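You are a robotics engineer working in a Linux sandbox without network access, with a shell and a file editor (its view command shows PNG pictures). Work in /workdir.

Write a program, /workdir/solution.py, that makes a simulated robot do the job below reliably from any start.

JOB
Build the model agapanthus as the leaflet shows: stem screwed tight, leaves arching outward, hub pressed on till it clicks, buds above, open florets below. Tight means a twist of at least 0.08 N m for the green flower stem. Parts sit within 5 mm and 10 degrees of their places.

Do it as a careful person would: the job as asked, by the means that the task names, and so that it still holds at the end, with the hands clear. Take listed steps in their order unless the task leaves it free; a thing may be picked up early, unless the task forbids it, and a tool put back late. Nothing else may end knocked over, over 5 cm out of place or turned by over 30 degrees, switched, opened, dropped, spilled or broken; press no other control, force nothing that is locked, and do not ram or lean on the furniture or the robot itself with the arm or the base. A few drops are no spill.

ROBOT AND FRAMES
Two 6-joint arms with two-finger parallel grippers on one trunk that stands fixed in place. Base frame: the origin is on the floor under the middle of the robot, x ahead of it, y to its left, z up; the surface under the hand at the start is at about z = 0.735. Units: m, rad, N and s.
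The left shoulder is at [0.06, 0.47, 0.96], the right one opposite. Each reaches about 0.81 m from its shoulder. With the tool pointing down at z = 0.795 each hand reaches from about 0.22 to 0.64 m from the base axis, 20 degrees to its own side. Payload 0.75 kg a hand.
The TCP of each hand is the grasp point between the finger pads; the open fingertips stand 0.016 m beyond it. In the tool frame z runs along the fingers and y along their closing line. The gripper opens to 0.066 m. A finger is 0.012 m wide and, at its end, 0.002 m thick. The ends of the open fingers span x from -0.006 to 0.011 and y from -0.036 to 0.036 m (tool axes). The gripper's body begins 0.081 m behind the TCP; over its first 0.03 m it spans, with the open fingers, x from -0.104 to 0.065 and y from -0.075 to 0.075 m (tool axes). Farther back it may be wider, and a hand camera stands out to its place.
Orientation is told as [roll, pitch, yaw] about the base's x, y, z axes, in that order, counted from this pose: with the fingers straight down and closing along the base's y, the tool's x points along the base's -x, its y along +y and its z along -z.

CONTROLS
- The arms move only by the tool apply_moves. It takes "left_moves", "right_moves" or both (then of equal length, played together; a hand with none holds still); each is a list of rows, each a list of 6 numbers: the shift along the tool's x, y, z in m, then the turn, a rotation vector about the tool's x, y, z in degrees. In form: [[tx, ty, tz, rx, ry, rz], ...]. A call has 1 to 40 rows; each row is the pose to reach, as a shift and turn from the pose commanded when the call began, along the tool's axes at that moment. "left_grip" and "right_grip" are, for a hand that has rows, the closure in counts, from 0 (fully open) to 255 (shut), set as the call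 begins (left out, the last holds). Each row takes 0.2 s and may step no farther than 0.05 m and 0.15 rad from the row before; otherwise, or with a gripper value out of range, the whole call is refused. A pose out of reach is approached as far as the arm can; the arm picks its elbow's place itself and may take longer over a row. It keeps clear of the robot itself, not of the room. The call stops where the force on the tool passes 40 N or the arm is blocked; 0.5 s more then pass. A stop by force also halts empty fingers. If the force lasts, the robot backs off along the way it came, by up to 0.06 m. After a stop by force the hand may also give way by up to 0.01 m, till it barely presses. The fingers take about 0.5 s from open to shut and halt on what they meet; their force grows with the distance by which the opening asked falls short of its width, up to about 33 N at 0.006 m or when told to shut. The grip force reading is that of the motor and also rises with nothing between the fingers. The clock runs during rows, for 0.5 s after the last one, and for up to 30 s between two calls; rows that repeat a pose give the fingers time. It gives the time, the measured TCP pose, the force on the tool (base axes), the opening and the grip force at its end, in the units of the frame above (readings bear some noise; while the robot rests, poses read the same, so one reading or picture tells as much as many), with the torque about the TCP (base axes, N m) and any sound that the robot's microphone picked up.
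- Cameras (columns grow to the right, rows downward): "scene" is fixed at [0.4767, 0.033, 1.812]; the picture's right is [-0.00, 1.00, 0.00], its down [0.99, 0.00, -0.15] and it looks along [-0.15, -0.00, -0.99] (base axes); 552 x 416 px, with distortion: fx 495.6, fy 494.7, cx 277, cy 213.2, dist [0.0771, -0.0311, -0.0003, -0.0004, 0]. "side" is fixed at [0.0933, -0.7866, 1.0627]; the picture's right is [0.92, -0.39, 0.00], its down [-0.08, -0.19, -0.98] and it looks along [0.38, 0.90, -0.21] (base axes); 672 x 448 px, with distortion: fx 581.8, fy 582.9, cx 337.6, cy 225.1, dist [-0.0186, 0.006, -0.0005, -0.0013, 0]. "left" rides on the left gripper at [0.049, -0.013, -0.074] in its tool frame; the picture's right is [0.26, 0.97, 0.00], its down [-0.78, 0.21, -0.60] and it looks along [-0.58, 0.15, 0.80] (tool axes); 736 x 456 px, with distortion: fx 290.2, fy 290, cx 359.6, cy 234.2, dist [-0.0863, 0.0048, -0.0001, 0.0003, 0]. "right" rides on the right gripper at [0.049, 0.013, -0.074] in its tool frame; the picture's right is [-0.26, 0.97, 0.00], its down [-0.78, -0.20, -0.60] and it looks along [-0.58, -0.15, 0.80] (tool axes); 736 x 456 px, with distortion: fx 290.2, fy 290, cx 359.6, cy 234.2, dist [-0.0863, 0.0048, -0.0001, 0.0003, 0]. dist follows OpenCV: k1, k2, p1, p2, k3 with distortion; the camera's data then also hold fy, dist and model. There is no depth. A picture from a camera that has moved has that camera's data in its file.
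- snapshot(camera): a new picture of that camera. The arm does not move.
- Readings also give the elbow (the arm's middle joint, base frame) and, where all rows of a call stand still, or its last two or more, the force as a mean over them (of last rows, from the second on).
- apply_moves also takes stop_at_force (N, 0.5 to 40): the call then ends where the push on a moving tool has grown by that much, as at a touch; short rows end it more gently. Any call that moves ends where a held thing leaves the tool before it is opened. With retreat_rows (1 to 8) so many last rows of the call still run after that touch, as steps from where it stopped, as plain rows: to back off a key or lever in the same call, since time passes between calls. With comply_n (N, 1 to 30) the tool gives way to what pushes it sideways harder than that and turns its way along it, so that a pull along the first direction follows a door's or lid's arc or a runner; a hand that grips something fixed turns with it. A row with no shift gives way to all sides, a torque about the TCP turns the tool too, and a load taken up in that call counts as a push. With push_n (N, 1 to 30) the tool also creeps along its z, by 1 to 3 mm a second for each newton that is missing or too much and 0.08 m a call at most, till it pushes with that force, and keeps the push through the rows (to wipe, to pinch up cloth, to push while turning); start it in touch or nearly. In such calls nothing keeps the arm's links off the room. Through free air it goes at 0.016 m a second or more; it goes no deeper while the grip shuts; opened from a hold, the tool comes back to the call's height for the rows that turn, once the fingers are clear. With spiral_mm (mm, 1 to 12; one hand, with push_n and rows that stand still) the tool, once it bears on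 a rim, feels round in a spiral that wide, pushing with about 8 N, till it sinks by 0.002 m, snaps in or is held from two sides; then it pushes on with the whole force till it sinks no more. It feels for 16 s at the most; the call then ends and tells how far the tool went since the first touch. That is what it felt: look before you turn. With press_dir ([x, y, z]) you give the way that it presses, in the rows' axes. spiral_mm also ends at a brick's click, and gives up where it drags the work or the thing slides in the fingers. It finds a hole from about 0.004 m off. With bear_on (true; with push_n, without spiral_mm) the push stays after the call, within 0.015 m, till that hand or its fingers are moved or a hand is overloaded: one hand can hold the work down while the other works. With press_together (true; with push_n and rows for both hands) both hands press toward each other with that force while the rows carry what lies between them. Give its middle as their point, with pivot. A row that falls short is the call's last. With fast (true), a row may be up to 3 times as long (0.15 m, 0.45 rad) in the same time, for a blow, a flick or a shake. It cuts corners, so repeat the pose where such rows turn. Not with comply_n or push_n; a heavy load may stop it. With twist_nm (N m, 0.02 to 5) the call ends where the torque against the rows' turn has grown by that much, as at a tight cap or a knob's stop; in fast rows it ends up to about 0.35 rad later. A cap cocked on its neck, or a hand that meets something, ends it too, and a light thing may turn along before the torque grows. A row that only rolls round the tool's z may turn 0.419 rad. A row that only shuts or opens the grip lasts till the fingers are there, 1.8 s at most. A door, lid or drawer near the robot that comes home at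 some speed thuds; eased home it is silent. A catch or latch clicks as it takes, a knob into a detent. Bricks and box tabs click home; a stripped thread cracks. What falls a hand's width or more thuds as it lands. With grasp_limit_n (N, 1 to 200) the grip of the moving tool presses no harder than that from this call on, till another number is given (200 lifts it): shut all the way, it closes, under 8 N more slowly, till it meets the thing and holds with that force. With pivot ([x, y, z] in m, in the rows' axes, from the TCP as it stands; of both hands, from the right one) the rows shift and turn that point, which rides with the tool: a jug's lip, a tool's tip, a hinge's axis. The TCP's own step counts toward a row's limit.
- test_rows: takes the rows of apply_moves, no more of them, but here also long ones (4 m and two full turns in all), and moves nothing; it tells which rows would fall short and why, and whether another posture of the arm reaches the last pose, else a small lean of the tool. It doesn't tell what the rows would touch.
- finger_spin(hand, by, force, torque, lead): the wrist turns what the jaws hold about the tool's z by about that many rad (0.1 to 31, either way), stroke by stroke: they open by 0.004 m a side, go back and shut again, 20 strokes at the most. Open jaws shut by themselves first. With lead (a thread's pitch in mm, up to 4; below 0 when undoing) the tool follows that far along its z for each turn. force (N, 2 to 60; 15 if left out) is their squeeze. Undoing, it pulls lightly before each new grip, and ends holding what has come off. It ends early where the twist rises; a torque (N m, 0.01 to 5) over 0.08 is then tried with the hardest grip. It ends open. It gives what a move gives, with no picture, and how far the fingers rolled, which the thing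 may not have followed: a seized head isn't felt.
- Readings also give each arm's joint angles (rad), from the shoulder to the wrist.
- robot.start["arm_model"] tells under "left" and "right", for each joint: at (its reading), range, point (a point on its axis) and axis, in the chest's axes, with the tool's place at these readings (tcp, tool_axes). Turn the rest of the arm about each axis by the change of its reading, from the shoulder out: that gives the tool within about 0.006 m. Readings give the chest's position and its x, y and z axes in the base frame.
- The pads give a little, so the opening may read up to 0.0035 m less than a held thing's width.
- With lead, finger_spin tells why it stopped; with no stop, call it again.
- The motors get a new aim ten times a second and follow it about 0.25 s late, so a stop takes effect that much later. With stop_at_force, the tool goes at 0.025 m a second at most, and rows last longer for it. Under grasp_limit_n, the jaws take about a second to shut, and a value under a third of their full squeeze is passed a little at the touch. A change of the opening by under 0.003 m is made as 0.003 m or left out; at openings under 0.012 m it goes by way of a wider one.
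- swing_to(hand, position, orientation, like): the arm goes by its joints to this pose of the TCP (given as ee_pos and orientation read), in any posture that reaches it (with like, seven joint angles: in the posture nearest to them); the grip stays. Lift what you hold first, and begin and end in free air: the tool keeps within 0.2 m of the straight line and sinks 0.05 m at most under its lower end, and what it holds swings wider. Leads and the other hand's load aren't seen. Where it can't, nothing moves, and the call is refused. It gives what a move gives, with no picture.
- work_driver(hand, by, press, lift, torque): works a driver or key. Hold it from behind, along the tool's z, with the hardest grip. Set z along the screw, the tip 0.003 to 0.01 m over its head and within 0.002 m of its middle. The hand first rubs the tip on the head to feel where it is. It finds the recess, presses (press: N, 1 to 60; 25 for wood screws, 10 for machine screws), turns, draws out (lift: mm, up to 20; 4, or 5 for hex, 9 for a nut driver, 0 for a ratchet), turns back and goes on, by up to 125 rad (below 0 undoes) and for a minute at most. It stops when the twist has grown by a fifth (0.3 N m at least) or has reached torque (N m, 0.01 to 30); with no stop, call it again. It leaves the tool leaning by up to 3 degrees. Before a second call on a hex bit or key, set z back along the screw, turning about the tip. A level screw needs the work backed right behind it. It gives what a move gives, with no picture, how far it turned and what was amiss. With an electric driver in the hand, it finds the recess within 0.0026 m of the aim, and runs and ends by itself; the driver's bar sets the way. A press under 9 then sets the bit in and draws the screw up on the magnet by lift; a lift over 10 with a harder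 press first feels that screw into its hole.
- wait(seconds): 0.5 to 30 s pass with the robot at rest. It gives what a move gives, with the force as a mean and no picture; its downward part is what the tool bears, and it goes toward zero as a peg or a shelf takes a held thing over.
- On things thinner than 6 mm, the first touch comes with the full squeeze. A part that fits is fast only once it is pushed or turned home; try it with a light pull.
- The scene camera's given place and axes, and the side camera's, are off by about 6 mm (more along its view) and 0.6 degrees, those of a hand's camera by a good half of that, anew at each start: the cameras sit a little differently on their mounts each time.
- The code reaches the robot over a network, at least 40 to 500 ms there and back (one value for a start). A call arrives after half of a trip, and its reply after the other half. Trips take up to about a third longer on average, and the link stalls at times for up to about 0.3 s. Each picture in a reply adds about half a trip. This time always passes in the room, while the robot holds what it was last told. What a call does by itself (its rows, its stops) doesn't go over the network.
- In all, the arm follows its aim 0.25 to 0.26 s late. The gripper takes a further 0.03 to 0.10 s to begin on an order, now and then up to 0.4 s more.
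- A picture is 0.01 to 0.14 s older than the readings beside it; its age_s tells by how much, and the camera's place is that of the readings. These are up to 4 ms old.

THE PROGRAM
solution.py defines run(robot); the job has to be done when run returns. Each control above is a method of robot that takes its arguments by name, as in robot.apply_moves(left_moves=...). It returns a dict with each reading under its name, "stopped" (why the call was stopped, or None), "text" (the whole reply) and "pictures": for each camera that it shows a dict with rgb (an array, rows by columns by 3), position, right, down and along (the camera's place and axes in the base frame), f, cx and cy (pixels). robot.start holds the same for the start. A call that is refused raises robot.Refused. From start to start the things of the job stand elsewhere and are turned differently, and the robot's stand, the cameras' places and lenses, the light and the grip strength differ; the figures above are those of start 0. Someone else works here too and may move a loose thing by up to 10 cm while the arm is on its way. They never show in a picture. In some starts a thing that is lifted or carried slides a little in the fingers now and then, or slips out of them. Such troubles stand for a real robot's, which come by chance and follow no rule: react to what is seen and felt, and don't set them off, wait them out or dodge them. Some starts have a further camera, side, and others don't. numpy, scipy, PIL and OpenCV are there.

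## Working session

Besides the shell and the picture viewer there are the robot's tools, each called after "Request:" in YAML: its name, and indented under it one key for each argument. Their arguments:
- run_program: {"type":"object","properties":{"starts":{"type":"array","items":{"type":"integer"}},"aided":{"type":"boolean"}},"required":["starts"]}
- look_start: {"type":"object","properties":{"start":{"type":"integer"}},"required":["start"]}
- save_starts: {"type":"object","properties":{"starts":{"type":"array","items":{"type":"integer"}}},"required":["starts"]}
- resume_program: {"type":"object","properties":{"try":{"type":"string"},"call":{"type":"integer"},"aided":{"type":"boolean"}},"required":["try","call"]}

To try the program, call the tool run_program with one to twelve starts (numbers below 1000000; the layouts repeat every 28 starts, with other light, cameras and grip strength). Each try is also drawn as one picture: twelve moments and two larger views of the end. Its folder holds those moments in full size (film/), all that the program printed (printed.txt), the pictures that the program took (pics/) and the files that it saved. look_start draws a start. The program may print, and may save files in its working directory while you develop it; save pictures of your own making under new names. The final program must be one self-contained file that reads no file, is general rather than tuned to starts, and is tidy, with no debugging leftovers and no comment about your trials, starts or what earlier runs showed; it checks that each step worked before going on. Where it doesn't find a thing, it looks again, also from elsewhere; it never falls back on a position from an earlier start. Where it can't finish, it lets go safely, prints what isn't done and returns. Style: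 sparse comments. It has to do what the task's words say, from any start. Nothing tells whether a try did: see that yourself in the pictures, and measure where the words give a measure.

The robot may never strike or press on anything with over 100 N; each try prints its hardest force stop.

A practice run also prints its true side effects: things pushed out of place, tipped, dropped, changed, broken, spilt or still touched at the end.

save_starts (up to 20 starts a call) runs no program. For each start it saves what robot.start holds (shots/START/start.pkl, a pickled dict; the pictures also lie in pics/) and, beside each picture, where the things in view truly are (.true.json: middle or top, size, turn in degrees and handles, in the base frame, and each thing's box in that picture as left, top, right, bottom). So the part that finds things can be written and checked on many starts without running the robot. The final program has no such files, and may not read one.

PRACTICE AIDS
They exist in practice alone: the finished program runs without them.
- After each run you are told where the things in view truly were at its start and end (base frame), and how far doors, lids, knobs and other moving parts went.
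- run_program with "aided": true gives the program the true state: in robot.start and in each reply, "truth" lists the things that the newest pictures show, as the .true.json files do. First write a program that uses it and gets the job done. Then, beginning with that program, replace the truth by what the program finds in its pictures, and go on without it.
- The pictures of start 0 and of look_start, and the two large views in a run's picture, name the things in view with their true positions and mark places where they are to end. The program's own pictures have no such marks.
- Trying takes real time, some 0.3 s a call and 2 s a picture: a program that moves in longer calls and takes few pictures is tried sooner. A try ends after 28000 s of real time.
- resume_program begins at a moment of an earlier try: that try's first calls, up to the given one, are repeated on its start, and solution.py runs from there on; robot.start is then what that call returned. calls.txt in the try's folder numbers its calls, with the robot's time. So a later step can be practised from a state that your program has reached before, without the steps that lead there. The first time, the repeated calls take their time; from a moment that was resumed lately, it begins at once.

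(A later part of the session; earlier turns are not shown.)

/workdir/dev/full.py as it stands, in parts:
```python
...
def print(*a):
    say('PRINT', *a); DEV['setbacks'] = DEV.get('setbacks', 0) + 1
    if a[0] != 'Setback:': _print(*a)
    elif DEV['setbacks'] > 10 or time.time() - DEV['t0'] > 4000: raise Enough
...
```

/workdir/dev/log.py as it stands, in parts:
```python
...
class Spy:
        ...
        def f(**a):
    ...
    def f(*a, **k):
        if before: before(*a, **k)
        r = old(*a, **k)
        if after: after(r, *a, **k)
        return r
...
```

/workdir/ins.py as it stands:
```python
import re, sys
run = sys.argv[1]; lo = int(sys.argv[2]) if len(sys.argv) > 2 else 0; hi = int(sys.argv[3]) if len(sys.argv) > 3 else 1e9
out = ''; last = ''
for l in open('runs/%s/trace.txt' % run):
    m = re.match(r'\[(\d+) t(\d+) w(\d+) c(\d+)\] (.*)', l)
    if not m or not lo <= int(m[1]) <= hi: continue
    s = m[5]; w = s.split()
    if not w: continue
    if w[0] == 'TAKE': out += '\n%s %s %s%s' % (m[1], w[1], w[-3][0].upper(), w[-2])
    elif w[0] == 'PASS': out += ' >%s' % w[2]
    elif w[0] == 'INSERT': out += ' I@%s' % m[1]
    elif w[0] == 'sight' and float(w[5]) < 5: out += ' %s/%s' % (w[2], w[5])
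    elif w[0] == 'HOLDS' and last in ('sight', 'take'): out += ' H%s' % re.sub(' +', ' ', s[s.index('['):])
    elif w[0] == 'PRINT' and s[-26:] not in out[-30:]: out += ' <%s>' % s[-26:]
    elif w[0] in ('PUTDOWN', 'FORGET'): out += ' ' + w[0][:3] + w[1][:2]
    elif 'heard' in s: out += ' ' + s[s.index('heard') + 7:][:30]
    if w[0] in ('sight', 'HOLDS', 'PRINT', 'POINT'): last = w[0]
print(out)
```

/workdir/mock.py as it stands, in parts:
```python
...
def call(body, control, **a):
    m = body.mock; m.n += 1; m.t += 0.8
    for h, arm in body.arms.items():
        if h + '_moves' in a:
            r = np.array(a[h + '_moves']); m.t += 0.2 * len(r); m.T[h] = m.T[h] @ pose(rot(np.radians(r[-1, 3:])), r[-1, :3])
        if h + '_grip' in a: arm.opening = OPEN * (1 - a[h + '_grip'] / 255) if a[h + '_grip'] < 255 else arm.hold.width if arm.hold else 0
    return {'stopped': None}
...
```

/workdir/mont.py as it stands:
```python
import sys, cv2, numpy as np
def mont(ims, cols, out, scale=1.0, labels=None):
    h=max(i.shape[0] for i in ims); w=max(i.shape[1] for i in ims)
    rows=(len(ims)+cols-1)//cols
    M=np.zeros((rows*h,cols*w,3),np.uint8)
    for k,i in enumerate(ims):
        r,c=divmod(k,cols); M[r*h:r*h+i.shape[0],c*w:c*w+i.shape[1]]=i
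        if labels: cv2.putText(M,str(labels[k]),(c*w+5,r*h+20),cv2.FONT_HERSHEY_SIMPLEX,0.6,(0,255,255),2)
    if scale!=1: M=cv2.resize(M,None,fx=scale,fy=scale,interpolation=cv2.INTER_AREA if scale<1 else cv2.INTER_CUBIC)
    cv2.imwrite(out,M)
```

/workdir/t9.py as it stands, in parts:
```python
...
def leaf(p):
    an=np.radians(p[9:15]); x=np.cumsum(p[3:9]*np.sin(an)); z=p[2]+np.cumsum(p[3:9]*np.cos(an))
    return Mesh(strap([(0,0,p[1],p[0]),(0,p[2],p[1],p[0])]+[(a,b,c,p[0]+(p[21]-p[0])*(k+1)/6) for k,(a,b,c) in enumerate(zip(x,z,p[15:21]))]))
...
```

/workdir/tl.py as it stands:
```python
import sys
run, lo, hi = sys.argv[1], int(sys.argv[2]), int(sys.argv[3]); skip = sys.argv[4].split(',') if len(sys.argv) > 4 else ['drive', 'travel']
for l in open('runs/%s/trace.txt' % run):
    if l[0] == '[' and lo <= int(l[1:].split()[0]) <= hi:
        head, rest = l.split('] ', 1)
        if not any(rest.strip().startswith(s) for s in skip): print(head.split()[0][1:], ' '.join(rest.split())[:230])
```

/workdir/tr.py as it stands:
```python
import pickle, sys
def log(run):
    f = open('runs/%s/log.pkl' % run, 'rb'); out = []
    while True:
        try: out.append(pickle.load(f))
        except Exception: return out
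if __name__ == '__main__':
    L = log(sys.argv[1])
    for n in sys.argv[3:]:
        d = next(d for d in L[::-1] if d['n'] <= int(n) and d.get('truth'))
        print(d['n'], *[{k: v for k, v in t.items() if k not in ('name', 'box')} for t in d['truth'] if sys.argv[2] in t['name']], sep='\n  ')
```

View /workdir/v/a.png

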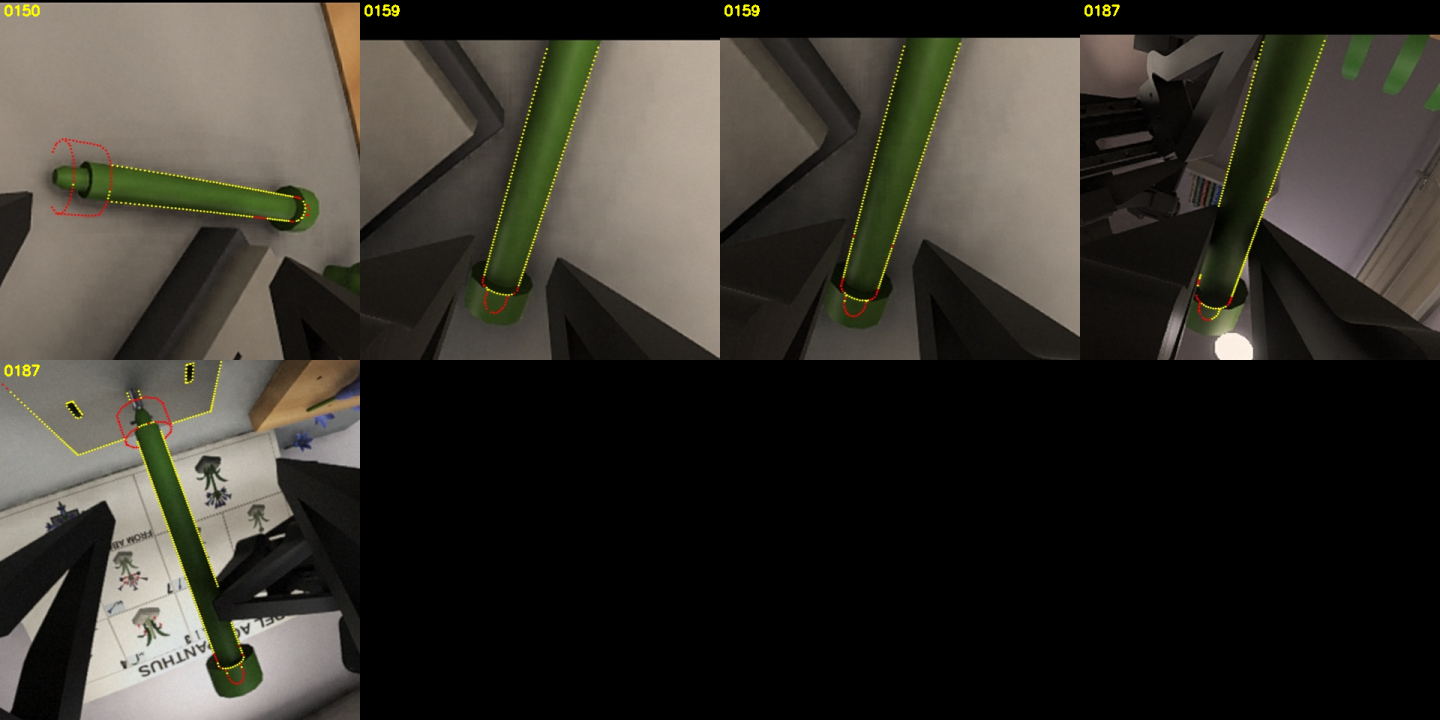

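```bash
cd /workdir; python tl.py 031_start0 269 530 drive,travel,confirm,sight | cut -c1-170 | head -90
```

```text
269 measure [0.91 0.95] plinth [353.3 -38.9 734.9] z[0. 0. 1.] yaw 63 leaf [382.1 -52.6 759.7] z[ 0.05 -0.03 1. ] yaw -26
269 HOLDS True leaf [0.6 0. 3.4]
269 POINT leaf1_269
269 TAKE leaf [ 528.8 -266. 738.9] z[-0. 0. 1.] yaw -90 right 21 0.2
272 measure [0.96] leaf [ 528.8 -265.8 739.3] z[0. 0.01 1. ] yaw -90
274 measure [0.98] leaf [ 528.7 -265.8 739.7] z[0. 0.01 1. ] yaw -90
276 grip right 0.0181
278 measure [0.95] leaf [20.4 1.3 85.2] z[-0.01 -0.02 -1. ] yaw 180 in right
278 PASS right 6 [ 0.35 -0.17 0.91]
283 measure [0.93] leaf [20.6 1.3 85.4] z[-0.02 -0.02 -1. ] yaw 179 in right
286 measure [0.92] leaf [20.6 1.4 85.5] z[-0.02 -0.02 -1. ] yaw 179 in right
288 grip left 0.0015
292 measure [0.79] leaf [34.9 -0.1 5.3] z[-0.99 0.01 0.13] yaw 90 in left
292 PASS left 35 [ 0.34 -0.11 0.9 ]
298 measure [0.82] leaf [35.4 -0.1 3.9] z[-1. -0.04 -0.02] yaw 92 in left
301 measure [0.72] leaf [34.7 0.2 6. ] z[-1. -0.02 0.05] yaw 91 in left
306 grip right 0.0022
310 PRINT Setback: the leaf is not where it should be
310 POINT recover_310
313 FORGET leaf [ 370.4 -101.3 918.5] z[-0.67 -0.54 -0.52] yaw -112
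315 apply_moves {'heard': 'thud'}
317 CLOSEUPS [ 0.332 -0.137 0.765] ['leaf']
324 ADD leaf [ 446.5 -235.2 759.8] z[-0.9 0.14 -0.42] yaw 171
333 measure [0.95] plinth [353.3 -38.8 734.9] z[0. 0. 1.] yaw 63
333 HOLDS True stem [0.2 0.4 0.2]
333 HOLDS True leaf [0.7 0.2 3.5]
333 POINT leaf1_333
333 TAKE leaf [ 428.3 -266.5 739.3] z[0. 0.01 1. ] yaw -90 right 19 0.3
336 measure [0.95] leaf [ 428.8 -266.4 739.4] z[0. 0.01 1. ] yaw -90
338 measure [0.98] leaf [ 428.9 -266.2 739.6] z[0. 0.01 1. ] yaw -90
342 grip right 0.0181
344 measure [0.88] leaf [45.7 -0.7 51.7] z[-0.68 0.01 -0.73] yaw 180 in right
344 PASS right 35 [0.4 0.07 0.87]
350 measure [0.91] leaf [46.1 -0.5 49.9] z[-0.7 0.01 -0.72] yaw 180 in right
355 measure [0.92] leaf [46.1 -0.5 49.8] z[-0.7 0.01 -0.71] yaw 180 in right
357 grip left 0.0007
357 PRINT Setback: the fingers missed the leaf
357 POINT recover_357
360 POINT leaf1_360
360 PASS right 35 [0.4 0.07 0.87]
364 measure [0.94] leaf [46.2 -0.2 50.9] z[-0.67 0.01 -0.74] yaw 179 in right
367 measure [0.95] leaf [46.2 -0.2 50.9] z[-0.67 0.01 -0.74] yaw 179 in right
369 grip left 0.0007
369 PRINT Setback: the fingers missed the leaf
369 POINT recover_369
372 POINT leaf1_372
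372 PASS right 35 [0.4 0.07 0.87]
376 measure [0.94] leaf [44.8 -0.3 53.2] z[-0.65 0.01 -0.76] yaw 179 in right
379 measure [0.96] leaf [44.7 -0.3 53.1] z[-0.65 0.01 -0.76] yaw 179 in right
383 grip left 0.0007
383 PRINT Setback: the fingers missed the leaf
383 POINT recover_383
386 POINT leaf1_386
386 PASS right 35 [0.4 0.07 0.87]
390 measure [0.94] leaf [42.9 -1. 56.3] z[-0.62 0.02 -0.78] yaw 178 in right
393 measure [0.95] leaf [42.9 -1. 56.3] z[-0.62 0.02 -0.78] yaw 178 in right
396 grip left 0.0007
396 PRINT Setback: the fingers missed the leaf
396 POINT recover_396
399 POINT leaf1_399
399 PASS right 35 [0.4 0.07 0.87]
403 measure [0.95] leaf [41.2 0. 59.3] z[-0.59 0.01 -0.81] yaw -179 in right
406 measure [0.93] leaf [41.2 0. 59.3] z[-0.59 0.01 -0.81] yaw -179 in right
408 grip left 0.0011
412 PRINT Setback: the leaf is not where it should be
414 FORGET leaf [444.6 34.9 823. ] z[-0.64 0.52 0.57] yaw 65
414 POINT leaf3_414
414 TAKE leaf [ 478.4 -266.4 739.4] z[0. 0.01 1. ] yaw -90 right 8 0.2
418 measure [0.94] leaf [ 477.8 -266.7 739.6] z[0. 0.01 1. ] yaw -90
420 measure [0.94] leaf [ 477.7 -266.5 739.8] z[0. 0.01 1. ] yaw -90
424 grip right 0.0155
426 measure [0.73] leaf [16.4 0.4 55.4] z[-0.34 -0.01 -0.94] yaw 0 in right
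426 INSERT leaf right 0.0
429 measure [0.92] plinth [353.5 -38.6 735.1] z[0. 0. 1.] yaw 63
432 measure [0.75 0.94] leaf [16.6 1.2 55.2] z[-0.34 -0.02 -0.94] yaw 0 in right plinth [353.7 -38.7 735.3] z[0. 0. 1.] yaw 63
435 measure [0.77 0.96] leaf [16.5 1.2 55.3] z[-0.34 -0.02 -0.94] yaw 0 in right plinth [353.8 -38.5 735.2] z[0. 0. 1.] yaw 63
440 measure [0.73 0.96] leaf [16.5 1.2 55.3] z[-0.34 -0.02 -0.94] yaw 0 in right plinth [353.8 -38.5 735.2] z[0. 0. 1.] yaw 63
443 measure [0.77 0.95] leaf [17.5 1.6 55.3] z[-0.35 -0.02 -0.94] yaw 0 in right plinth [353.5 -38.8 735.2] z[0. 0. 1.] yaw 63
446 measure [0.8 0.97] leaf [17.5 1.4 55.2] z[-0.35 -0.02 -0.94] yaw 0 in right plinth [353.8 -38.6 735.2] z[0. 0. 1.] yaw 63
449 measure [0.8 0.96] leaf [17.7 1.6 55.2] z[-0.35 -0.02 -0.93] yaw 0 in right plinth [353.6 -38.6 735.3] z[0. 0. 1.] yaw 63
452 measure [0.8 0.96] leaf [17.8 1.6 55.2] z[-0.35 -0.02 -0.93] yaw 0 in right plinth [353.6 -38.5 735.3] z[0. 0. 1.] yaw 63
456 measure [0.95 0.93] plinth [353.9 -38.5 735.2] z[0. 0. 1.] yaw 63 leaf [340.3 -67.4 760. ] z[-0.03 -0.05 1. ] yaw -117
456 HOLDS True leaf [ 0.7 -0.1 3.4]
456 POINT leaf2_456
456 SHOVE leaf [ 446.5 -235.2 759.8] z[-0.9 0.14 -0.42] yaw 171
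457 grip right 0.0178
459 grip right 0.0181
460 measure [0.2] leaf [ 445.8 -237.4 759.8] z[-0.9 0.13 -0.41] yaw 165
460 measure [0.19] leaf [ 446.6 -237.7 759.9] z[-0.91 0.13 -0.4 ] yaw 163
461 PRINT Setback: the leaf is not where it should be
```

```bash
cd /workdir
cat > t30.py <<'E'
from tr import log
import sys
L = log('031_start0')
print([(d['n'], d['right_opening'], d['right_gripper_force']) for d in L if 303 <= d['n'] <= 313 and 'right_opening' in d])
print([(d['n'], d['left_opening'], d['left_gripper_force']) for d in L if (355 <= d['n'] <= 359 or 406 <= d['n'] <= 414) and 'right_opening' in d])
for r in ('031_start10', '031_start13', '031_start6', '031_start3', '031_start14'):
    L = log(r)
    for h in ('left', 'right'):
        print(r, h, [(d['n'], d[h + '_opening'], d[h + '_gripper_force']) for d in L if d.get(h + '_opening', 1) < 0.0013][:14])
E
python t30.py | cut -c1-420; for s in 3 6 8 10 13; do echo "=== $s"; python ins.py 031_start$s | sed -E 's/( -?[0-9.]+\/-?[0-9.]+)+/ ../g' | cut -c1-260; done
```

```text
[(303, 0.0126, 0.1), (304, 0.0126, 0.0), (305, 0.0126, 0.0), (306, 0.0022, 33.4), (307, 0.0007, 32.8), (308, 0.0007, 33.3), (311, 0.0007, 32.4), (312, 0.0118, 0.3), (313, 0.0118, 0.2)]
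[(356, 0.0122, 0.2), (357, 0.0007, 32.9), (358, 0.0007, 32.7), (359, 0.0118, 0.1), (407, 0.0118, 0.0), (408, 0.0011, 32.9), (409, 0.0007, 32.6), (410, 0.0007, 33.0), (413, 0.0118, 0.0), (414, 0.0118, 0.2)]
031_start10 left [(69, 0.0, 22.0), (70, 0.0, 21.4), (1380, 0.0, 22.1), (1381, 0.0, 22.2), (1382, 0.0, 21.9), (1384, 0.0, 21.9), (1385, 0.0, 22.0), (1386, 0.0, 22.5), (1388, 0.0, 22.2), (1389, 0.0, 21.6), (1390, 0.0, 21.8), (1391, 0.0, 21.6), (1392, 0.0, 21.2), (1393, 0.0, 21.7)]
031_start10 right [(579, 0.0, 0.1), (580, 0.0, 0.1), (581, 0.0, 0.1), (583, 0.0, 0.0), (585, 0.0, 0.1), (586, 0.0, 0.0), (587, 0.0, 0.1), (588, 0.0, 0.0), (589, 0.0, 0.1), (590, 0.0, 0.6), (591, 0.0, 0.2), (592, 0.0, 0.0), (593, 0.0, 0.1), (595, 0.0, 0.0)]
031_start13 left [(418, 0.0011, 33.2), (419, 0.0011, 33.4), (420, 0.0011, 32.4), (423, 0.0011, 32.7), (424, 0.0011, 32.8), (425, 0.0011, 32.7), (428, 0.0011, 33.2), (429, 0.0011, 32.9), (430, 0.0011, 33.1), (431, 0.0011, 33.2), (434, 0.0011, 33.1), (435, 0.0011, 32.8), (436, 0.0011, 33.1), (578, 0.0, 8.6)]
031_start13 right [(242, 0.0011, 33.0), (243, 0.0011, 33.4), (245, 0.0011, 32.9), (247, 0.0011, 33.5), (248, 0.0011, 33.3), (251, 0.0011, 33.1), (254, 0.0011, 33.0), (255, 0.0011, 32.8), (256, 0.0011, 32.7), (257, 0.0011, 33.0), (258, 0.0011, 33.0), (259, 0.0011, 32.7), (262, 0.0011, 32.7), (265, 0.0011, 32.8)]
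031_start6 left [(344, 0.0012, 31.2), (346, 0.0012, 31.0), (347, 0.0012, 30.8), (349, 0.0012, 31.4), (352, 0.0012, 31.4), (355, 0.0012, 31.1), (356, 0.0012, 31.2), (357, 0.0012, 31.2), (358, 0.0012, 31.1), (359, 0.0012, 30.9), (360, 0.0012, 31.2), (363, 0.0012, 31.1), (366, 0.0012, 30.9), (369, 0.0012, 31.0)]
031_start6 right [(291, 0.0012, 31.2), (292, 0.0012, 30.7), (294, 0.0012, 30.8), (296, 0.0012, 30.7), (299, 0.0012, 30.8), (302, 0.0012, 30.9), (303, 0.0012, 31.3), (304, 0.0012, 31.4), (305, 0.0012, 30.9), (306, 0.0012, 30.8), (307, 0.0012, 31.2), (310, 0.0012, 30.9), (313, 0.0012, 31.1), (316, 0.0012, 31.1)]
031_start3 left [(642, 0.0, 26.1), (643, 0.0, 26.0), (644, 0.0, 26.2), (646, 0.0, 26.2), (647, 0.0, 25.5), (648, 0.0, 25.8), (649, 0.0, 25.1), (651, 0.0, 26.2), (652, 0.0, 26.1), (653, 0.0, 25.8), (654, 0.0, 25.6), (655, 0.0, 26.1), (656, 0.0, 25.6), (657, 0.0, 25.7)]
031_start3 right [(270, 0.0011, 33.4), (272, 0.0011, 33.5), (274, 0.0011, 32.9), (277, 0.0011, 33.1), (280, 0.0011, 33.2), (281, 0.0011, 32.7), (282, 0.0011, 33.5), (283, 0.0011, 33.3), (286, 0.0011, 32.8), (289, 0.0011, 32.9), (292, 0.0011, 32.7), (295, 0.0011, 32.9), (298, 0.0011, 32.8), (301, 0.0011, 32.6)]
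031_start14 left []
031_start14 right [(124, 0.0, 25.4), (125, 0.0, 25.6)]
=== 3

54 floret L10 PUTle FORfl
83 hub R5 PUTri FORhu
138 stem R1 I@148 .. H[0.1 4.1 0.2]
262 leaf R1 I@271 .. H[ 0.2 -0.1 3.6]
310 leaf R14 I@322 .. H[1.3 0.1 2.8]
356 leaf R35 >0 I@386 .. H[ 0.7 -0.1 3.6]
455 leaf R8 I@468 .. < is not where it should be> PUTri FORle
540 leaf R14 I@555 .. H[0.3 0.5 3.6]
596 hub R5 I@610 .. H[0.6 1.7 0.8]  'snap'}
670 bud L6 I@681 .. H[ 0.8 -0.4 6.3]
720 bud L7 I@733 .. H[ 0.7 -0.6 6.3]
787 bud L5 I@797 .. H[ 0.5 -0.3 5.5]
827 bud L7 I@836 .. H[ 0.8 -0.6 6.1]
881 bud L5 I@890 .. H[ 1.6 -0.1 7.4]
927 bud L5 I@936 .. H[ 0.9 -0.5 6.6] FORbu
992 bud L6 I@1005 .. H[ 0.4 -0.5 0.4]
1055 floret L18 I@1068 .. H[ 0.5 -0.7 5.4]
1101 floret R21 I@1118 .. H[ 0.6 -0.6 6.4]
1149 floret L19 I@1163 .. H[ 0.6 -0.2 5.4]
1197 floret L18 I@1214 .. H[ 1. -0.7 7.1]
1246 floret L19 I@1262 ..  'thud, thud, thud'} H[10.3 -1.6 37.9] < floret does not sit right>
1303 floret L5 I@1323 .. H[0.4 2.8 6.6] FORbu FORbu FORbu <Setback: no bud is at hand>
=== 6

55 floret L10 PUTle FORfl < is not where it should be> FORpl
134 stem R1 I@143 .. H[0.2 4. 0.2]
284 leaf R1 I@293 .. H[3. 0.5 5.4] <he leaf does not sit right>
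335 leaf L0 I@345 .. H[0.3 0.2 3.6]
375 leaf R3 >26 I@402 .. H[ 0.6 -0. 3.5]
443 leaf R14 I@454 .. H[ 0.3 -0. 3.5]
517 leaf R15 >7 >26 I@560 .. H[0.7 0.1 3.5]
636 hub R0 I@651 .. H[0.1 1.1 0.2]  'snap'}
706 bud L6 I@717 .. H[ 0.5 -0.6 0.5]
753 bud L7 I@763 .. H[ 0.7 -0.5 6.4]
792 bud L5 I@802 .. H[ 0.3 -0.4 6. ]
831 bud L7 I@840 .. H[ 2.1 -0.2 6.3]
872 bud L5 I@882 .. H[3.9 0. 8.3] <the bud does not sit right>
913 bud R2 I@928 .. H[ 0.8 -0.6 6.8]
964 bud L5 I@974 .. H[ 1. -0.5 6.3]
1018 floret L6 I@1031 .. H[ 0.6 -0.3 6.2]
1061 floret L5 I@1075 <et has shifted in the hand> I@1083 <et has shifted in the hand> I@1092 <et has shifted in the hand> I@1098 <et has shifted in the hand> I@1104 <et has shifted in the hand> I@1110 .. H[ 1.8 -1. 7.9]
1156 floret L18 I@1172 .. H[ 3.2 -1.1 4.8] < floret does not sit right>
1204 floret L2 I@1220 .. H[ 0.7 -0.5 6.4]
1252 floret L19 I@1268 .. H[ 0.6 -0.7 6.3]
1295 floret L18 I@1311 ..  'thud'} H[ 8.6 -15.8 6.9] < floret does not sit right>
1343 floret L19 < is not where it should be>
=== 8

78 stem R0 I@89 .. H[0.2 4.3 0.2]
202 leaf R20 I@211 .. H[0.4 0. 3.3]
240 leaf R14 I@250 .. H[ 0.7 -0. 3.3]
288 leaf R14 I@300 .. H[0.6 0.2 3.5]
342 leaf R8 I@354 .. H[ 0.6 -0.9 2.7]
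392 hub R0 I@404 .. H[0. 1.6 0.3]  'snap'}
467 bud L0 I@476 .. H[ 0.4 -0.5 1. ]
505 bud L7 I@517 .. H[ 0.7 -0.4 6.2]
555 bud L5 >4 I@578 .. H[ 0.6 -0.5 6.7]
612 bud L5 I@621 .. H[ 0.7 -0.3 6.7]
651 bud L8 I@659 .. H[3.2 0.3 6.2] <the bud does not sit right>
695 bud L3 I@709 .. H[ 0. -1.8 4.8] FORbu <uld be brought to its seat> FORbu
787 bud L0 I@800 .. H[ 0.9 -1. 6.4]
838 bud R7 < is not where it should be> FORbu <Setback: no bud is at hand>
1014 bud L7 < is not where it should be>
1035 bud L7 <se is now the measured one>
1048 bud L7 <the fingers missed the bud>  'thud', 'stops so far': '1, t  'thud', 'stops so far': '1, t
1069 bud L7 < is not where it should be>
1086 bud L7 < is not where it should be> FORbu <Setback: no bud is at hand>
=== 10

59 hub L20 <se is now the measured one> FORhu
93 hub L3 PUTle FORhu
143 stem R0 I@152 < is not where it should be> FORpl I@194 .. H[0.3 4.4 0.4]
306 leaf R14 I@316 .. H[0.6 0.2 3.7]
356 leaf R20 I@367 .. H[ 0.4 -0.4 2.7]
394 leaf R14 I@405 .. H[0.4 0.2 3.4]
437 leaf R8 I@452 .. H[0.6 0.4 3.1]
502 hub L3 I@514 < is not where it should be> I@537 .. H[0.8 2.3 1.1]  'snap'}
601 bud L6 I@612 .. H[ 0.1 -0.4 0.8]
641 bud L7 I@649 .. H[ 0.6 -0.4 5.4]
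684 bud L5 I@692 .. H[ 0.9 -0.3 6.8]
732 bud L8 I@741 .. H[ 4.2 -14.4 9.4] <the bud does not sit right>
780 bud R5 I@792 .. H[ 0.4 -1.1 5.8]
819 bud L5 I@830 .. H[ 5.2 -3.9 5. ] <the bud does not sit right>
876 bud R0 I@891 .. H[ 0.7 -0.6 5.5]
928 bud L7 I@939 .. H[ 0.8 -0.5 6.8]
979 floret L0 < is not where it should be>
1000 floret L5 I@1013 .. H[ 0.7 -0.7 6.7]
1038 floret L24 >2 I@1066 .. H[ 0.6 -0.5 6.6]
1105 floret L18 I@1118 ..  'thud, thud, thud'} < is not where it should be> FORfl
1172 floret L18 I@1188 .. < is not where it should be>  'thud, thud, thud, thud'} FORfl FORbu
1263 floret L2 I@1279 .. H[ 0.8 -0.9 6.4]
1320 floret L15 >5 I@1351 .. H[ 0.6 -0.6 5.7] FORfl <uld be brought to its seat> FORbu FORbu FORfl <uld be brought to its seat>
1470 floret L17 >0 I@1495 .. H[ 1.2 -0.4 5.9] <T The agapanthus is built.>
=== 13

59 floret L10 PUTle FORfl
112 stem R1 I@121 .. H[0.2 4.3 0.1]
235 leaf R1 I@244 .. H[1. 0.1 3.7]
280 leaf R27 >0 I@309 .. H[0.6 0.2 3.6]
343 leaf R14 I@353 .. H[0.4 0.2 3.4]
396 leaf R1 >33 >40 >14 I@458 .. H[0.6 0.3 3.4]
497 hub R15 I@508 < is not where it should be> I@524 < is not where it should be> I@540 .. H[0.4 2.2 0.6]  'snap'}
600 bud L6 I@609 .. H[ 0.6 -0.3 6.2]
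638 bud L7 I@649 .. H[ 0.8 -0.4 6.4]
689 bud L5 I@698 .. H[ 0.7 -0.5 6.9]
730 bud L7 I@741 .. H[ 0.7 -0.6 6.1]
770 bud L5 I@779 .. H[ 4.1 -0.3 7.7] <the bud does not sit right>
813 bud R1 I@829 .. H[ 0.7 -0.6 5.4]
862 bud L5 I@872 .. H[ 0.9 -0.8 6.7] FORbu
948 floret L5 I@962 .. H[ 0.5 -0.7 6.1]
995 floret R5 I@1009 .. H[ 0.6 -1.2 6.1]
1055 floret L20 I@1069 .. H[ 0.7 -0.4 6.8]
1104 floret L18 I@1117 ..  'thud, thud'} < is not where it should be> FORfl
1163 floret L19 I@1175 .. H[0.7 0.9 7.5]
1203 floret L9 >17 >0 I@1258 .. H[ 3.6 -0.6 13.4] < floret does not sit right>
1294 floret R0 I@1308 .. H[ 0.5 -1.2 4.2] <T The agapanthus is built.>
```

```bash
cd /workdir; python tl.py 031_start13 1117 1150 travel,confirm,measure | cut -c1-150; echo; python tl.py 031_start6 1311 1343 travel,confirm,measure | cut -c1-150; ls runs/031_start13/f | awk -F_ '$1>=1117 && $1<=1150' | tr '\n' ' '; ls runs/031_start6/f | awk -F_ '$1>=1311 && $1<=1343' | tr '\n' ' '
```

```text
1117 INSERT floret left 0.3
1123 sight aside 2.2 over mouth 17.1 turn 0.2
1124 drive 5 [0.5 0.2 0.2] [ 0.5 -5.8 -1.2] 0.0114
1126 sight aside 0.3 over mouth 6.5 turn 0.5
1127 drive 2 [-0.2 0.5 -0.1] [ 0.9 -6.8 -1.1] 0.0114
1128 drive 1 [-0. -0.1 -0. ] [ 0. -0.5 -0.5] 0.0114
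1130 sight aside 0.1 over mouth 1.8 turn 0.0
1131 drive 3 [ 0.3 -0. -0.1] [ 1. -6.7 -2.4] 0.0114
1133 sight aside 0.2 over mouth -4.1 turn 0.4
1134 drive 3 [-0.1 0.8 -0.2] [ 0.4 -5.9 -1.1] 0.0114
1136 sight aside 0.6 over mouth -9.6 turn 0.2
1137 drive 3 [-0.3 -0.3 -0.3] [ 0.6 -5.8 -1.8] 0.0114
1139 sight aside 0.4 over mouth -13.9 turn 0.2
1141 apply_moves {'heard': 'thud, thud'}
1141 drive 9 [-0.9 1.1 -0.3] [ 1. -5. -3.1] 0.0175
1143 PRINT Setback: the floret is not where it should be
1143 POINT recover_1143
1148 CLOSEUPS [0.367 0.041 0.765] []

1311 INSERT floret left 0.6
1318 sight aside 5.3 over mouth 16.2 turn 1.6
1319 drive 5 [-0.8 0.3 -1. ] [-3.2 1.6 1.2] 0.0111
1321 sight aside 1.0 over mouth 7.2 turn 0.3
1322 drive 3 [-0.8 0.1 -1.7] [-2.7 1.8 1. ] 0.0111
1323 drive 1 [-0.8 -0.4 0.9] [-2. -0.2 -0.9] 0.0111
1324 drive 1 [-0.3 0.5 -0.5] [-1.5 0.4 -0.7] 0.0111
1325 drive 1 [0.3 0.2 0.2] [-1.3 1.2 -0.5] 0.0111
1326 drive 1 [ 0.6 -0.1 1.6] [ 0.5 -1.1 1.2] 0.0111
1327 drive 1 [-0.3 0.1 -0. ] [ 2.1 -1.1 -0.7] 0.0111
1329 sight aside 0.3 over mouth 2.8 turn 0.4
1330 drive 4 [-0.9 -0.4 -1.6] [-5.8 2.2 2.5] 0.0112
1332 sight aside 0.7 over mouth -4.1 turn 2.2
1333 drive 3 [-0.3 -0.3 -2. ] [-2.6 0.9 1.3] 0.0112
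1335 sight aside 0.8 over mouth -9.9 turn 0.3
1336 drive 3 [ 0.1 -0. -0.5] [-3.6 2.9 2.1] 0.0112
1338 sight aside 0.6 over mouth -13.9 turn 0.3
1340 apply_moves {'heard': 'thud'}
1340 drive 10 [-0.2 -0.5 -0.3] [ 3.1 -1.6 -2.4] 0.0172
1342 HOLDS False floret [ 8.6 -15.8 6.9]
1342 PRINT Setback: the floret does not sit right
1342 POINT recover_1342
1343 POINT floret16_1343
1343 HOLDS False floret [ 8.6 -15.8 6.9]
1343 TAKE floret [402.7 85.9 939.1] z[-0.88 0.14 0.45] yaw 50 left 19 0.5
1117_338.jpg 1119_339.jpg 1123_340.jpg 1126_341.jpg 1130_342.jpg 1133_343.jpg 1136_344.jpg 1139_345.jpg 1143_346.jpg 1143_347.jpg 1311_343.jpg 1313_344.jpg 1318_345.jpg 1321_346.jpg 1329_347.jpg 1332_348.jpg 1335_349.jpg 1338_350.jpg 1342_351.jpg 1342_352.jpg 
```

```bash
cd /workdir; cat > pc.py <<'E'
# pc.py RUN:call[,call..][@x,y,r] ... -> raw pictures of snapshot calls
import sys, glob, cv2, numpy as np
from tr import log
from mont import mont
ims, labels = [], []
for a in sys.argv[1:]:
    run, calls = a.split(':'); L = log(run); S = [d['n'] for d in L if d['call'] == 'snapshot']
    P = sorted((f for f in glob.glob('runs/%s/pics/*.png' % run) if '/000_' not in f), key=lambda f: int(f.split('/')[-1].split('_')[0])); F = dict(zip(S[::-1], P[::-1]))
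    for n in eval('[%s]' % calls):
        n = max(k for k in F if k <= n); ims.append(cv2.resize(cv2.imread(F[n]), (736, 456))); labels.append('%s %d %s' % (run[9:], n, F[n].split('_')[-1][:-4]))
mont(ims, 2, 'v/a.png', 1 if len(ims) <= 4 else 0.8, labels)
E
python pc.py 031_start13:1138,1139 031_start6:1337,1338
```

```text
(no output)
```

View /workdir/v/a.png

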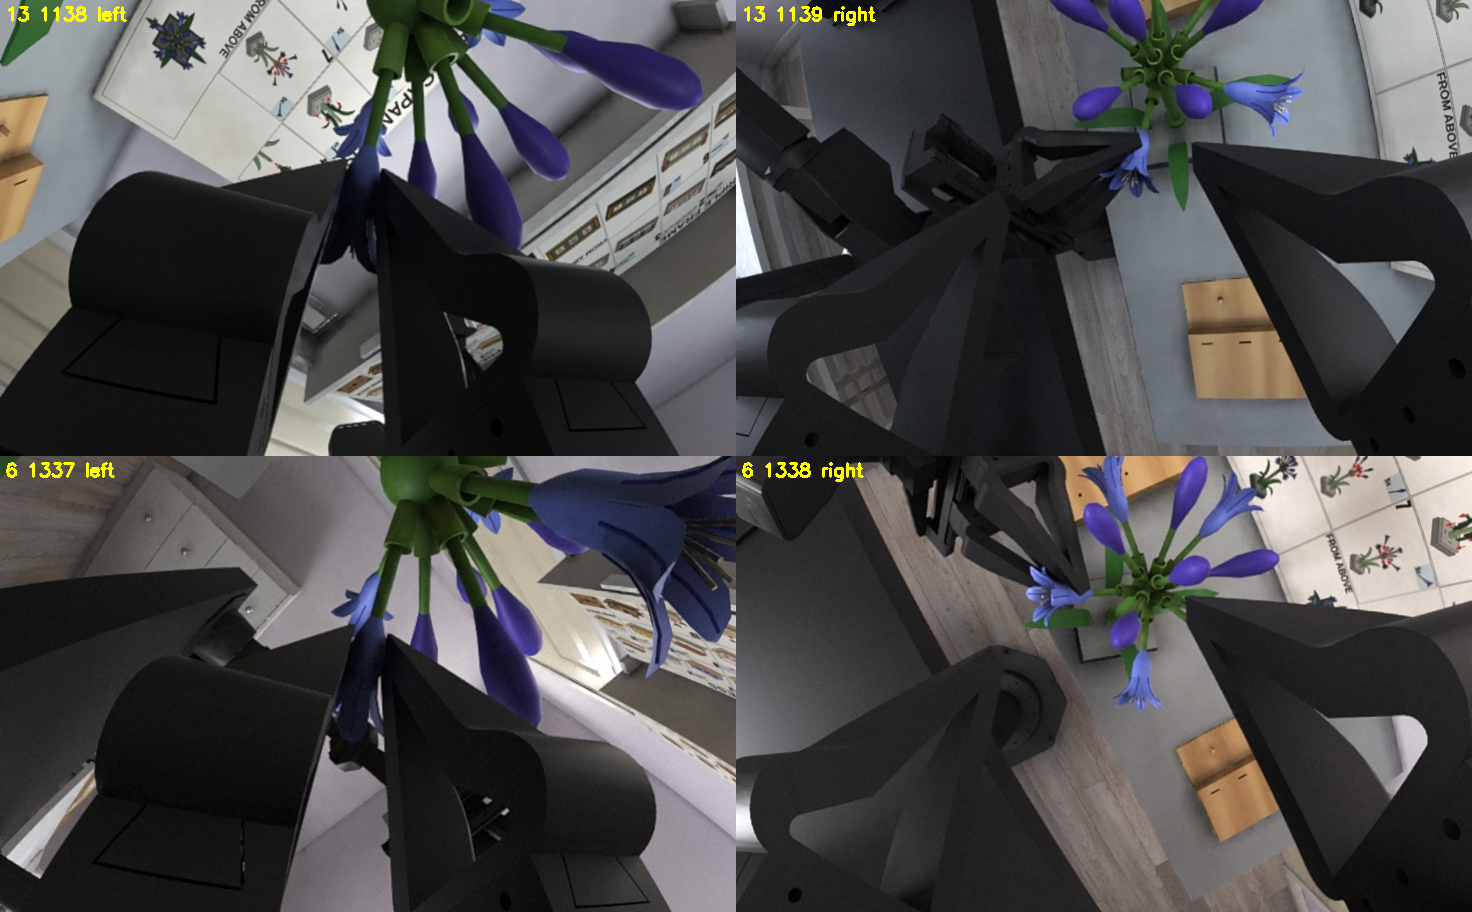

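```bash
cd /workdir; cat > fits.py <<'E'
# fits.py RUN:calls|slice ... -> overlays of the last fit at or before each call
import sys, glob, cv2, numpy as np
from mont import mont
ims, labels = [], []
for a in sys.argv[1:]:
    run, calls = a.split(':', 1); fs = sorted(glob.glob('runs/%s/f/*.jpg' % run)); N = lambda f: int(f.split('/')[-1][:4])
    fs = eval('fs[%s]' % calls) if ':' in calls else [[f for f in fs if N(f) <= n][-1] for n in eval('[%s]' % calls)]
    for f in fs:
        im = cv2.imread(f)
        for k in range(im.shape[1] // 480): ims.append(im[:, 480 * k:480 * k + 480]); labels.append('%s %d' % (run[9:], N(f)))
mont(ims, min(len(ims), 4), 'v/a.png', 1 if len(ims) < 4 else 0.75, labels)
E
python fits.py 031_start13:812 031_start6:912,334 031_start10:779,875 031_start8:694
```

```text
(no output)
```

View /workdir/v/a.png

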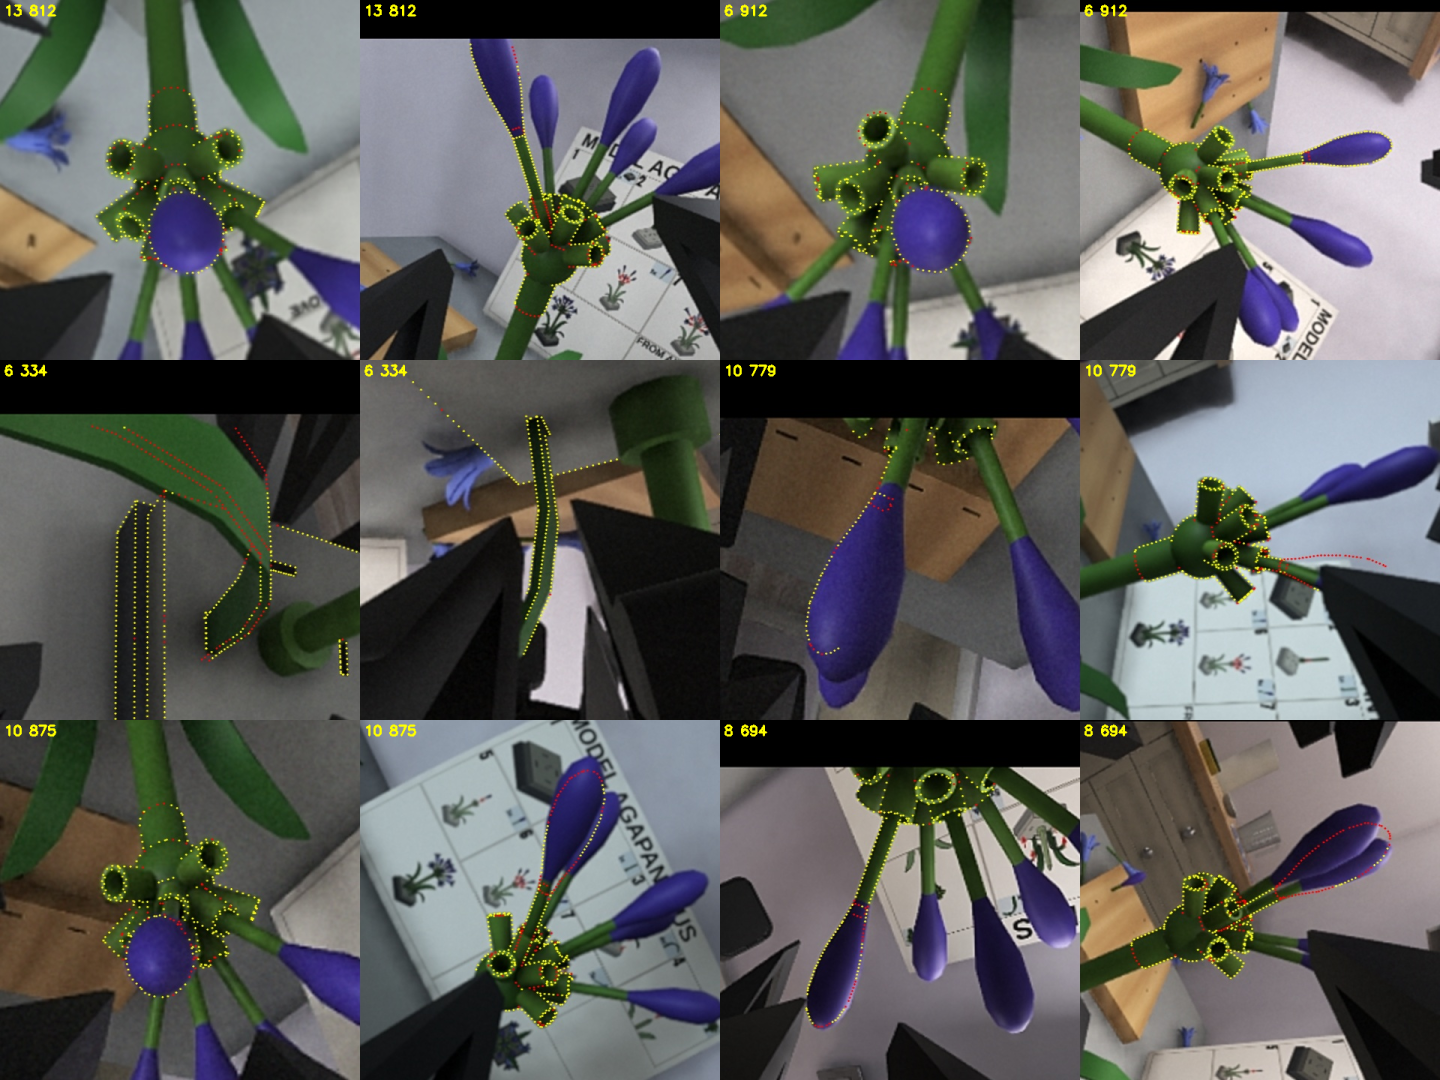

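```bash
cd /workdir; python tl.py 031_start8 735 1075 travel,drive,sight,POINT,grip,HOLDS,"confirm True",CLOSEUPS | cut -c1-170 | head -60
```

```text
736 measure [0.81 0.86] bud [35.7 0.3 15.9] z[-0.98 0. -0.2 ] yaw 90 in left hub [379.4 -93.1 909.5] z[0. 0. 1.] yaw -151
740 measure [0.85 0.71] hub [379.4 -93.2 909.5] z[0. 0. 1.] yaw -152 bud [376.7 -99. 947.4] z[-0.26 -0.54 0.8 ] yaw 77
740 SHOVE bud [374.3 281. 739. ] z[ 0. -0. 1.] yaw 0
744 measure [0.89] bud [372.7 281.2 739. ] z[-0. -0. 1.] yaw 0
746 measure [0.93] bud [372.5 281.2 738.9] z[0. 0. 1.] yaw 0
751 FORGET bud [372.5 281.2 738.9] z[0. 0. 1.] yaw 0
751 PRINT Setback: no bud could be brought to its seat
763 ADD bud [ 371.3 -152.7 975.9] z[0.22 0.57 0.79] yaw 147
771 measure [0.95] plinth [379.8 -93.3 735. ] z[-0. 0. 1.] yaw 11
771 confirm False 0.41 bud [379.3 -93.1 950.5] z[-0.02 -0.01 1. ] yaw -121
777 confirm False 0.34 bud [379.3 -93.1 950.5] z[-0.02 -0.01 1. ] yaw -121
777 FORGET bud [379.3 -93.1 950.5] z[-0.02 -0.01 1. ] yaw -121
787 ADD bud [379.3 -93.1 950.6] z[0.11 0.02 0.99] yaw -121
787 TAKE bud [379.3 -93.1 950.6] z[0.11 0.02 0.99] yaw -121 left 0 0.6
790 measure [0.86] bud [379.3 -93.3 950.6] z[0.11 0.02 0.99] yaw -121
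795 measure [0.88] bud [379.4 -92.8 950.7] z[0.11 0.03 0.99] yaw -121
800 measure [0.85] bud [26.9 0.4 32.5] z[-0.72 0. -0.69] yaw -120 in left
800 INSERT bud left 0.3
802 measure [0.78] hub [379.3 -93.6 909.5] z[-0. -0. 1.] yaw -151
805 measure [0.73 0.85] bud [26.8 0.3 32.8] z[-0.71 -0. -0.71] yaw -121 in left hub [379.2 -93. 909.4] z[-0. -0. 1.] yaw -151
808 measure [0.83 0.9 ] bud [26.8 0.3 32.7] z[-0.71 0. -0.71] yaw -121 in left hub [379.3 -92.9 909.3] z[-0. -0. 1.] yaw -151
816 measure [0.77 0.9 ] bud [26.4 0.2 32.7] z[-0.71 0. -0.71] yaw -121 in left hub [379.2 -92.8 909.1] z[-0. -0. 1.] yaw -151
819 measure [0.75 0.89] bud [27. 0.2 32.9] z[-0.71 0. -0.71] yaw -121 in left hub [379.1 -93.1 909.3] z[-0. -0. 1.] yaw -151
822 measure [0.76 0.9 ] bud [27.5 0.1 33.5] z[-0.71 0. -0.71] yaw -121 in left hub [379.2 -92.8 909.2] z[-0. -0. 1.] yaw -151
825 measure [0.76 0.87] bud [26.8 0.2 32.8] z[-0.71 0. -0.71] yaw -121 in left hub [379.2 -92.9 909.2] z[-0. -0. 1.] yaw -151
829 measure [0.87 0.89] hub [379.5 -93.5 909.5] z[-0. -0. 1.] yaw -151 bud [373.4 -92.6 948.5] z[-0.62 0.08 0.78] yaw -64
838 measure [0.95] plinth [379.6 -93.2 735. ] z[-0. 0. 1.] yaw 11
838 TAKE bud [ 370.3 -154.2 976.4] z[0.22 0.63 0.75] yaw 149 right 7 0.0
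839 measure [0.18] bud [ 369.8 -151.4 976.6] z[0.14 0.64 0.75] yaw 151
839 measure [0.23] bud [ 373.8 -158. 976.3] z[0.26 0.61 0.75] yaw 147
839 PRINT Setback: the bud is not where it should be
850 confirm False 0.13 bud [ 370.3 -154.2 976.4] z[0.22 0.63 0.75] yaw 149
850 FORGET bud [ 370.3 -154.2 976.4] z[0.22 0.63 0.75] yaw 149
850 confirm False 0.22 bud [ 370.3 -154.2 976.4] z[0.22 0.63 0.75] yaw 149
854 confirm False 0.22 bud [ 370.3 -154.2 976.4] z[0.22 0.63 0.75] yaw 149
858 confirm False 0.15 bud [ 370.3 -154.2 976.4] z[0.22 0.63 0.75] yaw 149
862 confirm False 0.2 bud [ 370.3 -154.2 976.4] z[0.22 0.63 0.75] yaw 149
866 confirm False 0.18 bud [ 370.3 -154.2 976.4] z[0.22 0.63 0.75] yaw 149
870 confirm False 0.19 bud [ 370.3 -154.2 976.4] z[0.22 0.63 0.75] yaw 149
874 confirm False 0.18 bud [ 370.3 -154.2 976.4] z[0.22 0.63 0.75] yaw 149
879 confirm False 0.18 bud [ 370.3 -154.2 976.4] z[0.22 0.63 0.75] yaw 149
883 confirm False 0.25 bud [ 370.3 -154.2 976.4] z[0.22 0.63 0.75] yaw 149
887 confirm False 0.22 bud [ 370.3 -154.2 976.4] z[0.22 0.63 0.75] yaw 149
892 confirm False 0.21 bud [ 370.3 -154.2 976.4] z[0.22 0.63 0.75] yaw 149
896 confirm False 0.24 bud [ 370.3 -154.2 976.4] z[0.22 0.63 0.75] yaw 149
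900 confirm False 0.21 bud [ 370.3 -154.2 976.4] z[0.22 0.63 0.75] yaw 149
904 confirm False 0.22 bud [ 370.3 -154.2 976.4] z[0.22 0.63 0.75] yaw 149
912 measure [0.95] plinth [379.9 -93.2 735. ] z[-0. 0. 1.] yaw 11
922 confirm False 0.14 bud [ 370.3 -154.2 976.4] z[0.22 0.63 0.75] yaw 149
926 confirm False 0.15 bud [ 370.3 -154.2 976.4] z[0.22 0.63 0.75] yaw 149
930 confirm False 0.17 bud [ 370.3 -154.2 976.4] z[0.22 0.63 0.75] yaw 149
934 confirm False 0.16 bud [ 370.3 -154.2 976.4] z[0.22 0.63 0.75] yaw 149
938 confirm False 0.15 bud [ 370.3 -154.2 976.4] z[0.22 0.63 0.75] yaw 149
942 confirm False 0.14 bud [ 370.3 -154.2 976.4] z[0.22 0.63 0.75] yaw 149
948 confirm False 0.16 bud [ 370.3 -154.2 976.4] z[0.22 0.63 0.75] yaw 149
952 confirm False 0.17 bud [ 370.3 -154.2 976.4] z[0.22 0.63 0.75] yaw 149
956 confirm False 0.13 bud [ 370.3 -154.2 976.4] z[0.22 0.63 0.75] yaw 149
960 confirm False 0.1 bud [ 370.3 -154.2 976.4] z[0.22 0.63 0.75] yaw 149
964 confirm False 0.12 bud [ 370.3 -154.2 976.4] z[0.22 0.63 0.75] yaw 149
968 confirm False 0.15 bud [ 370.3 -154.2 976.4] z[0.22 0.63 0.75] yaw 149
```

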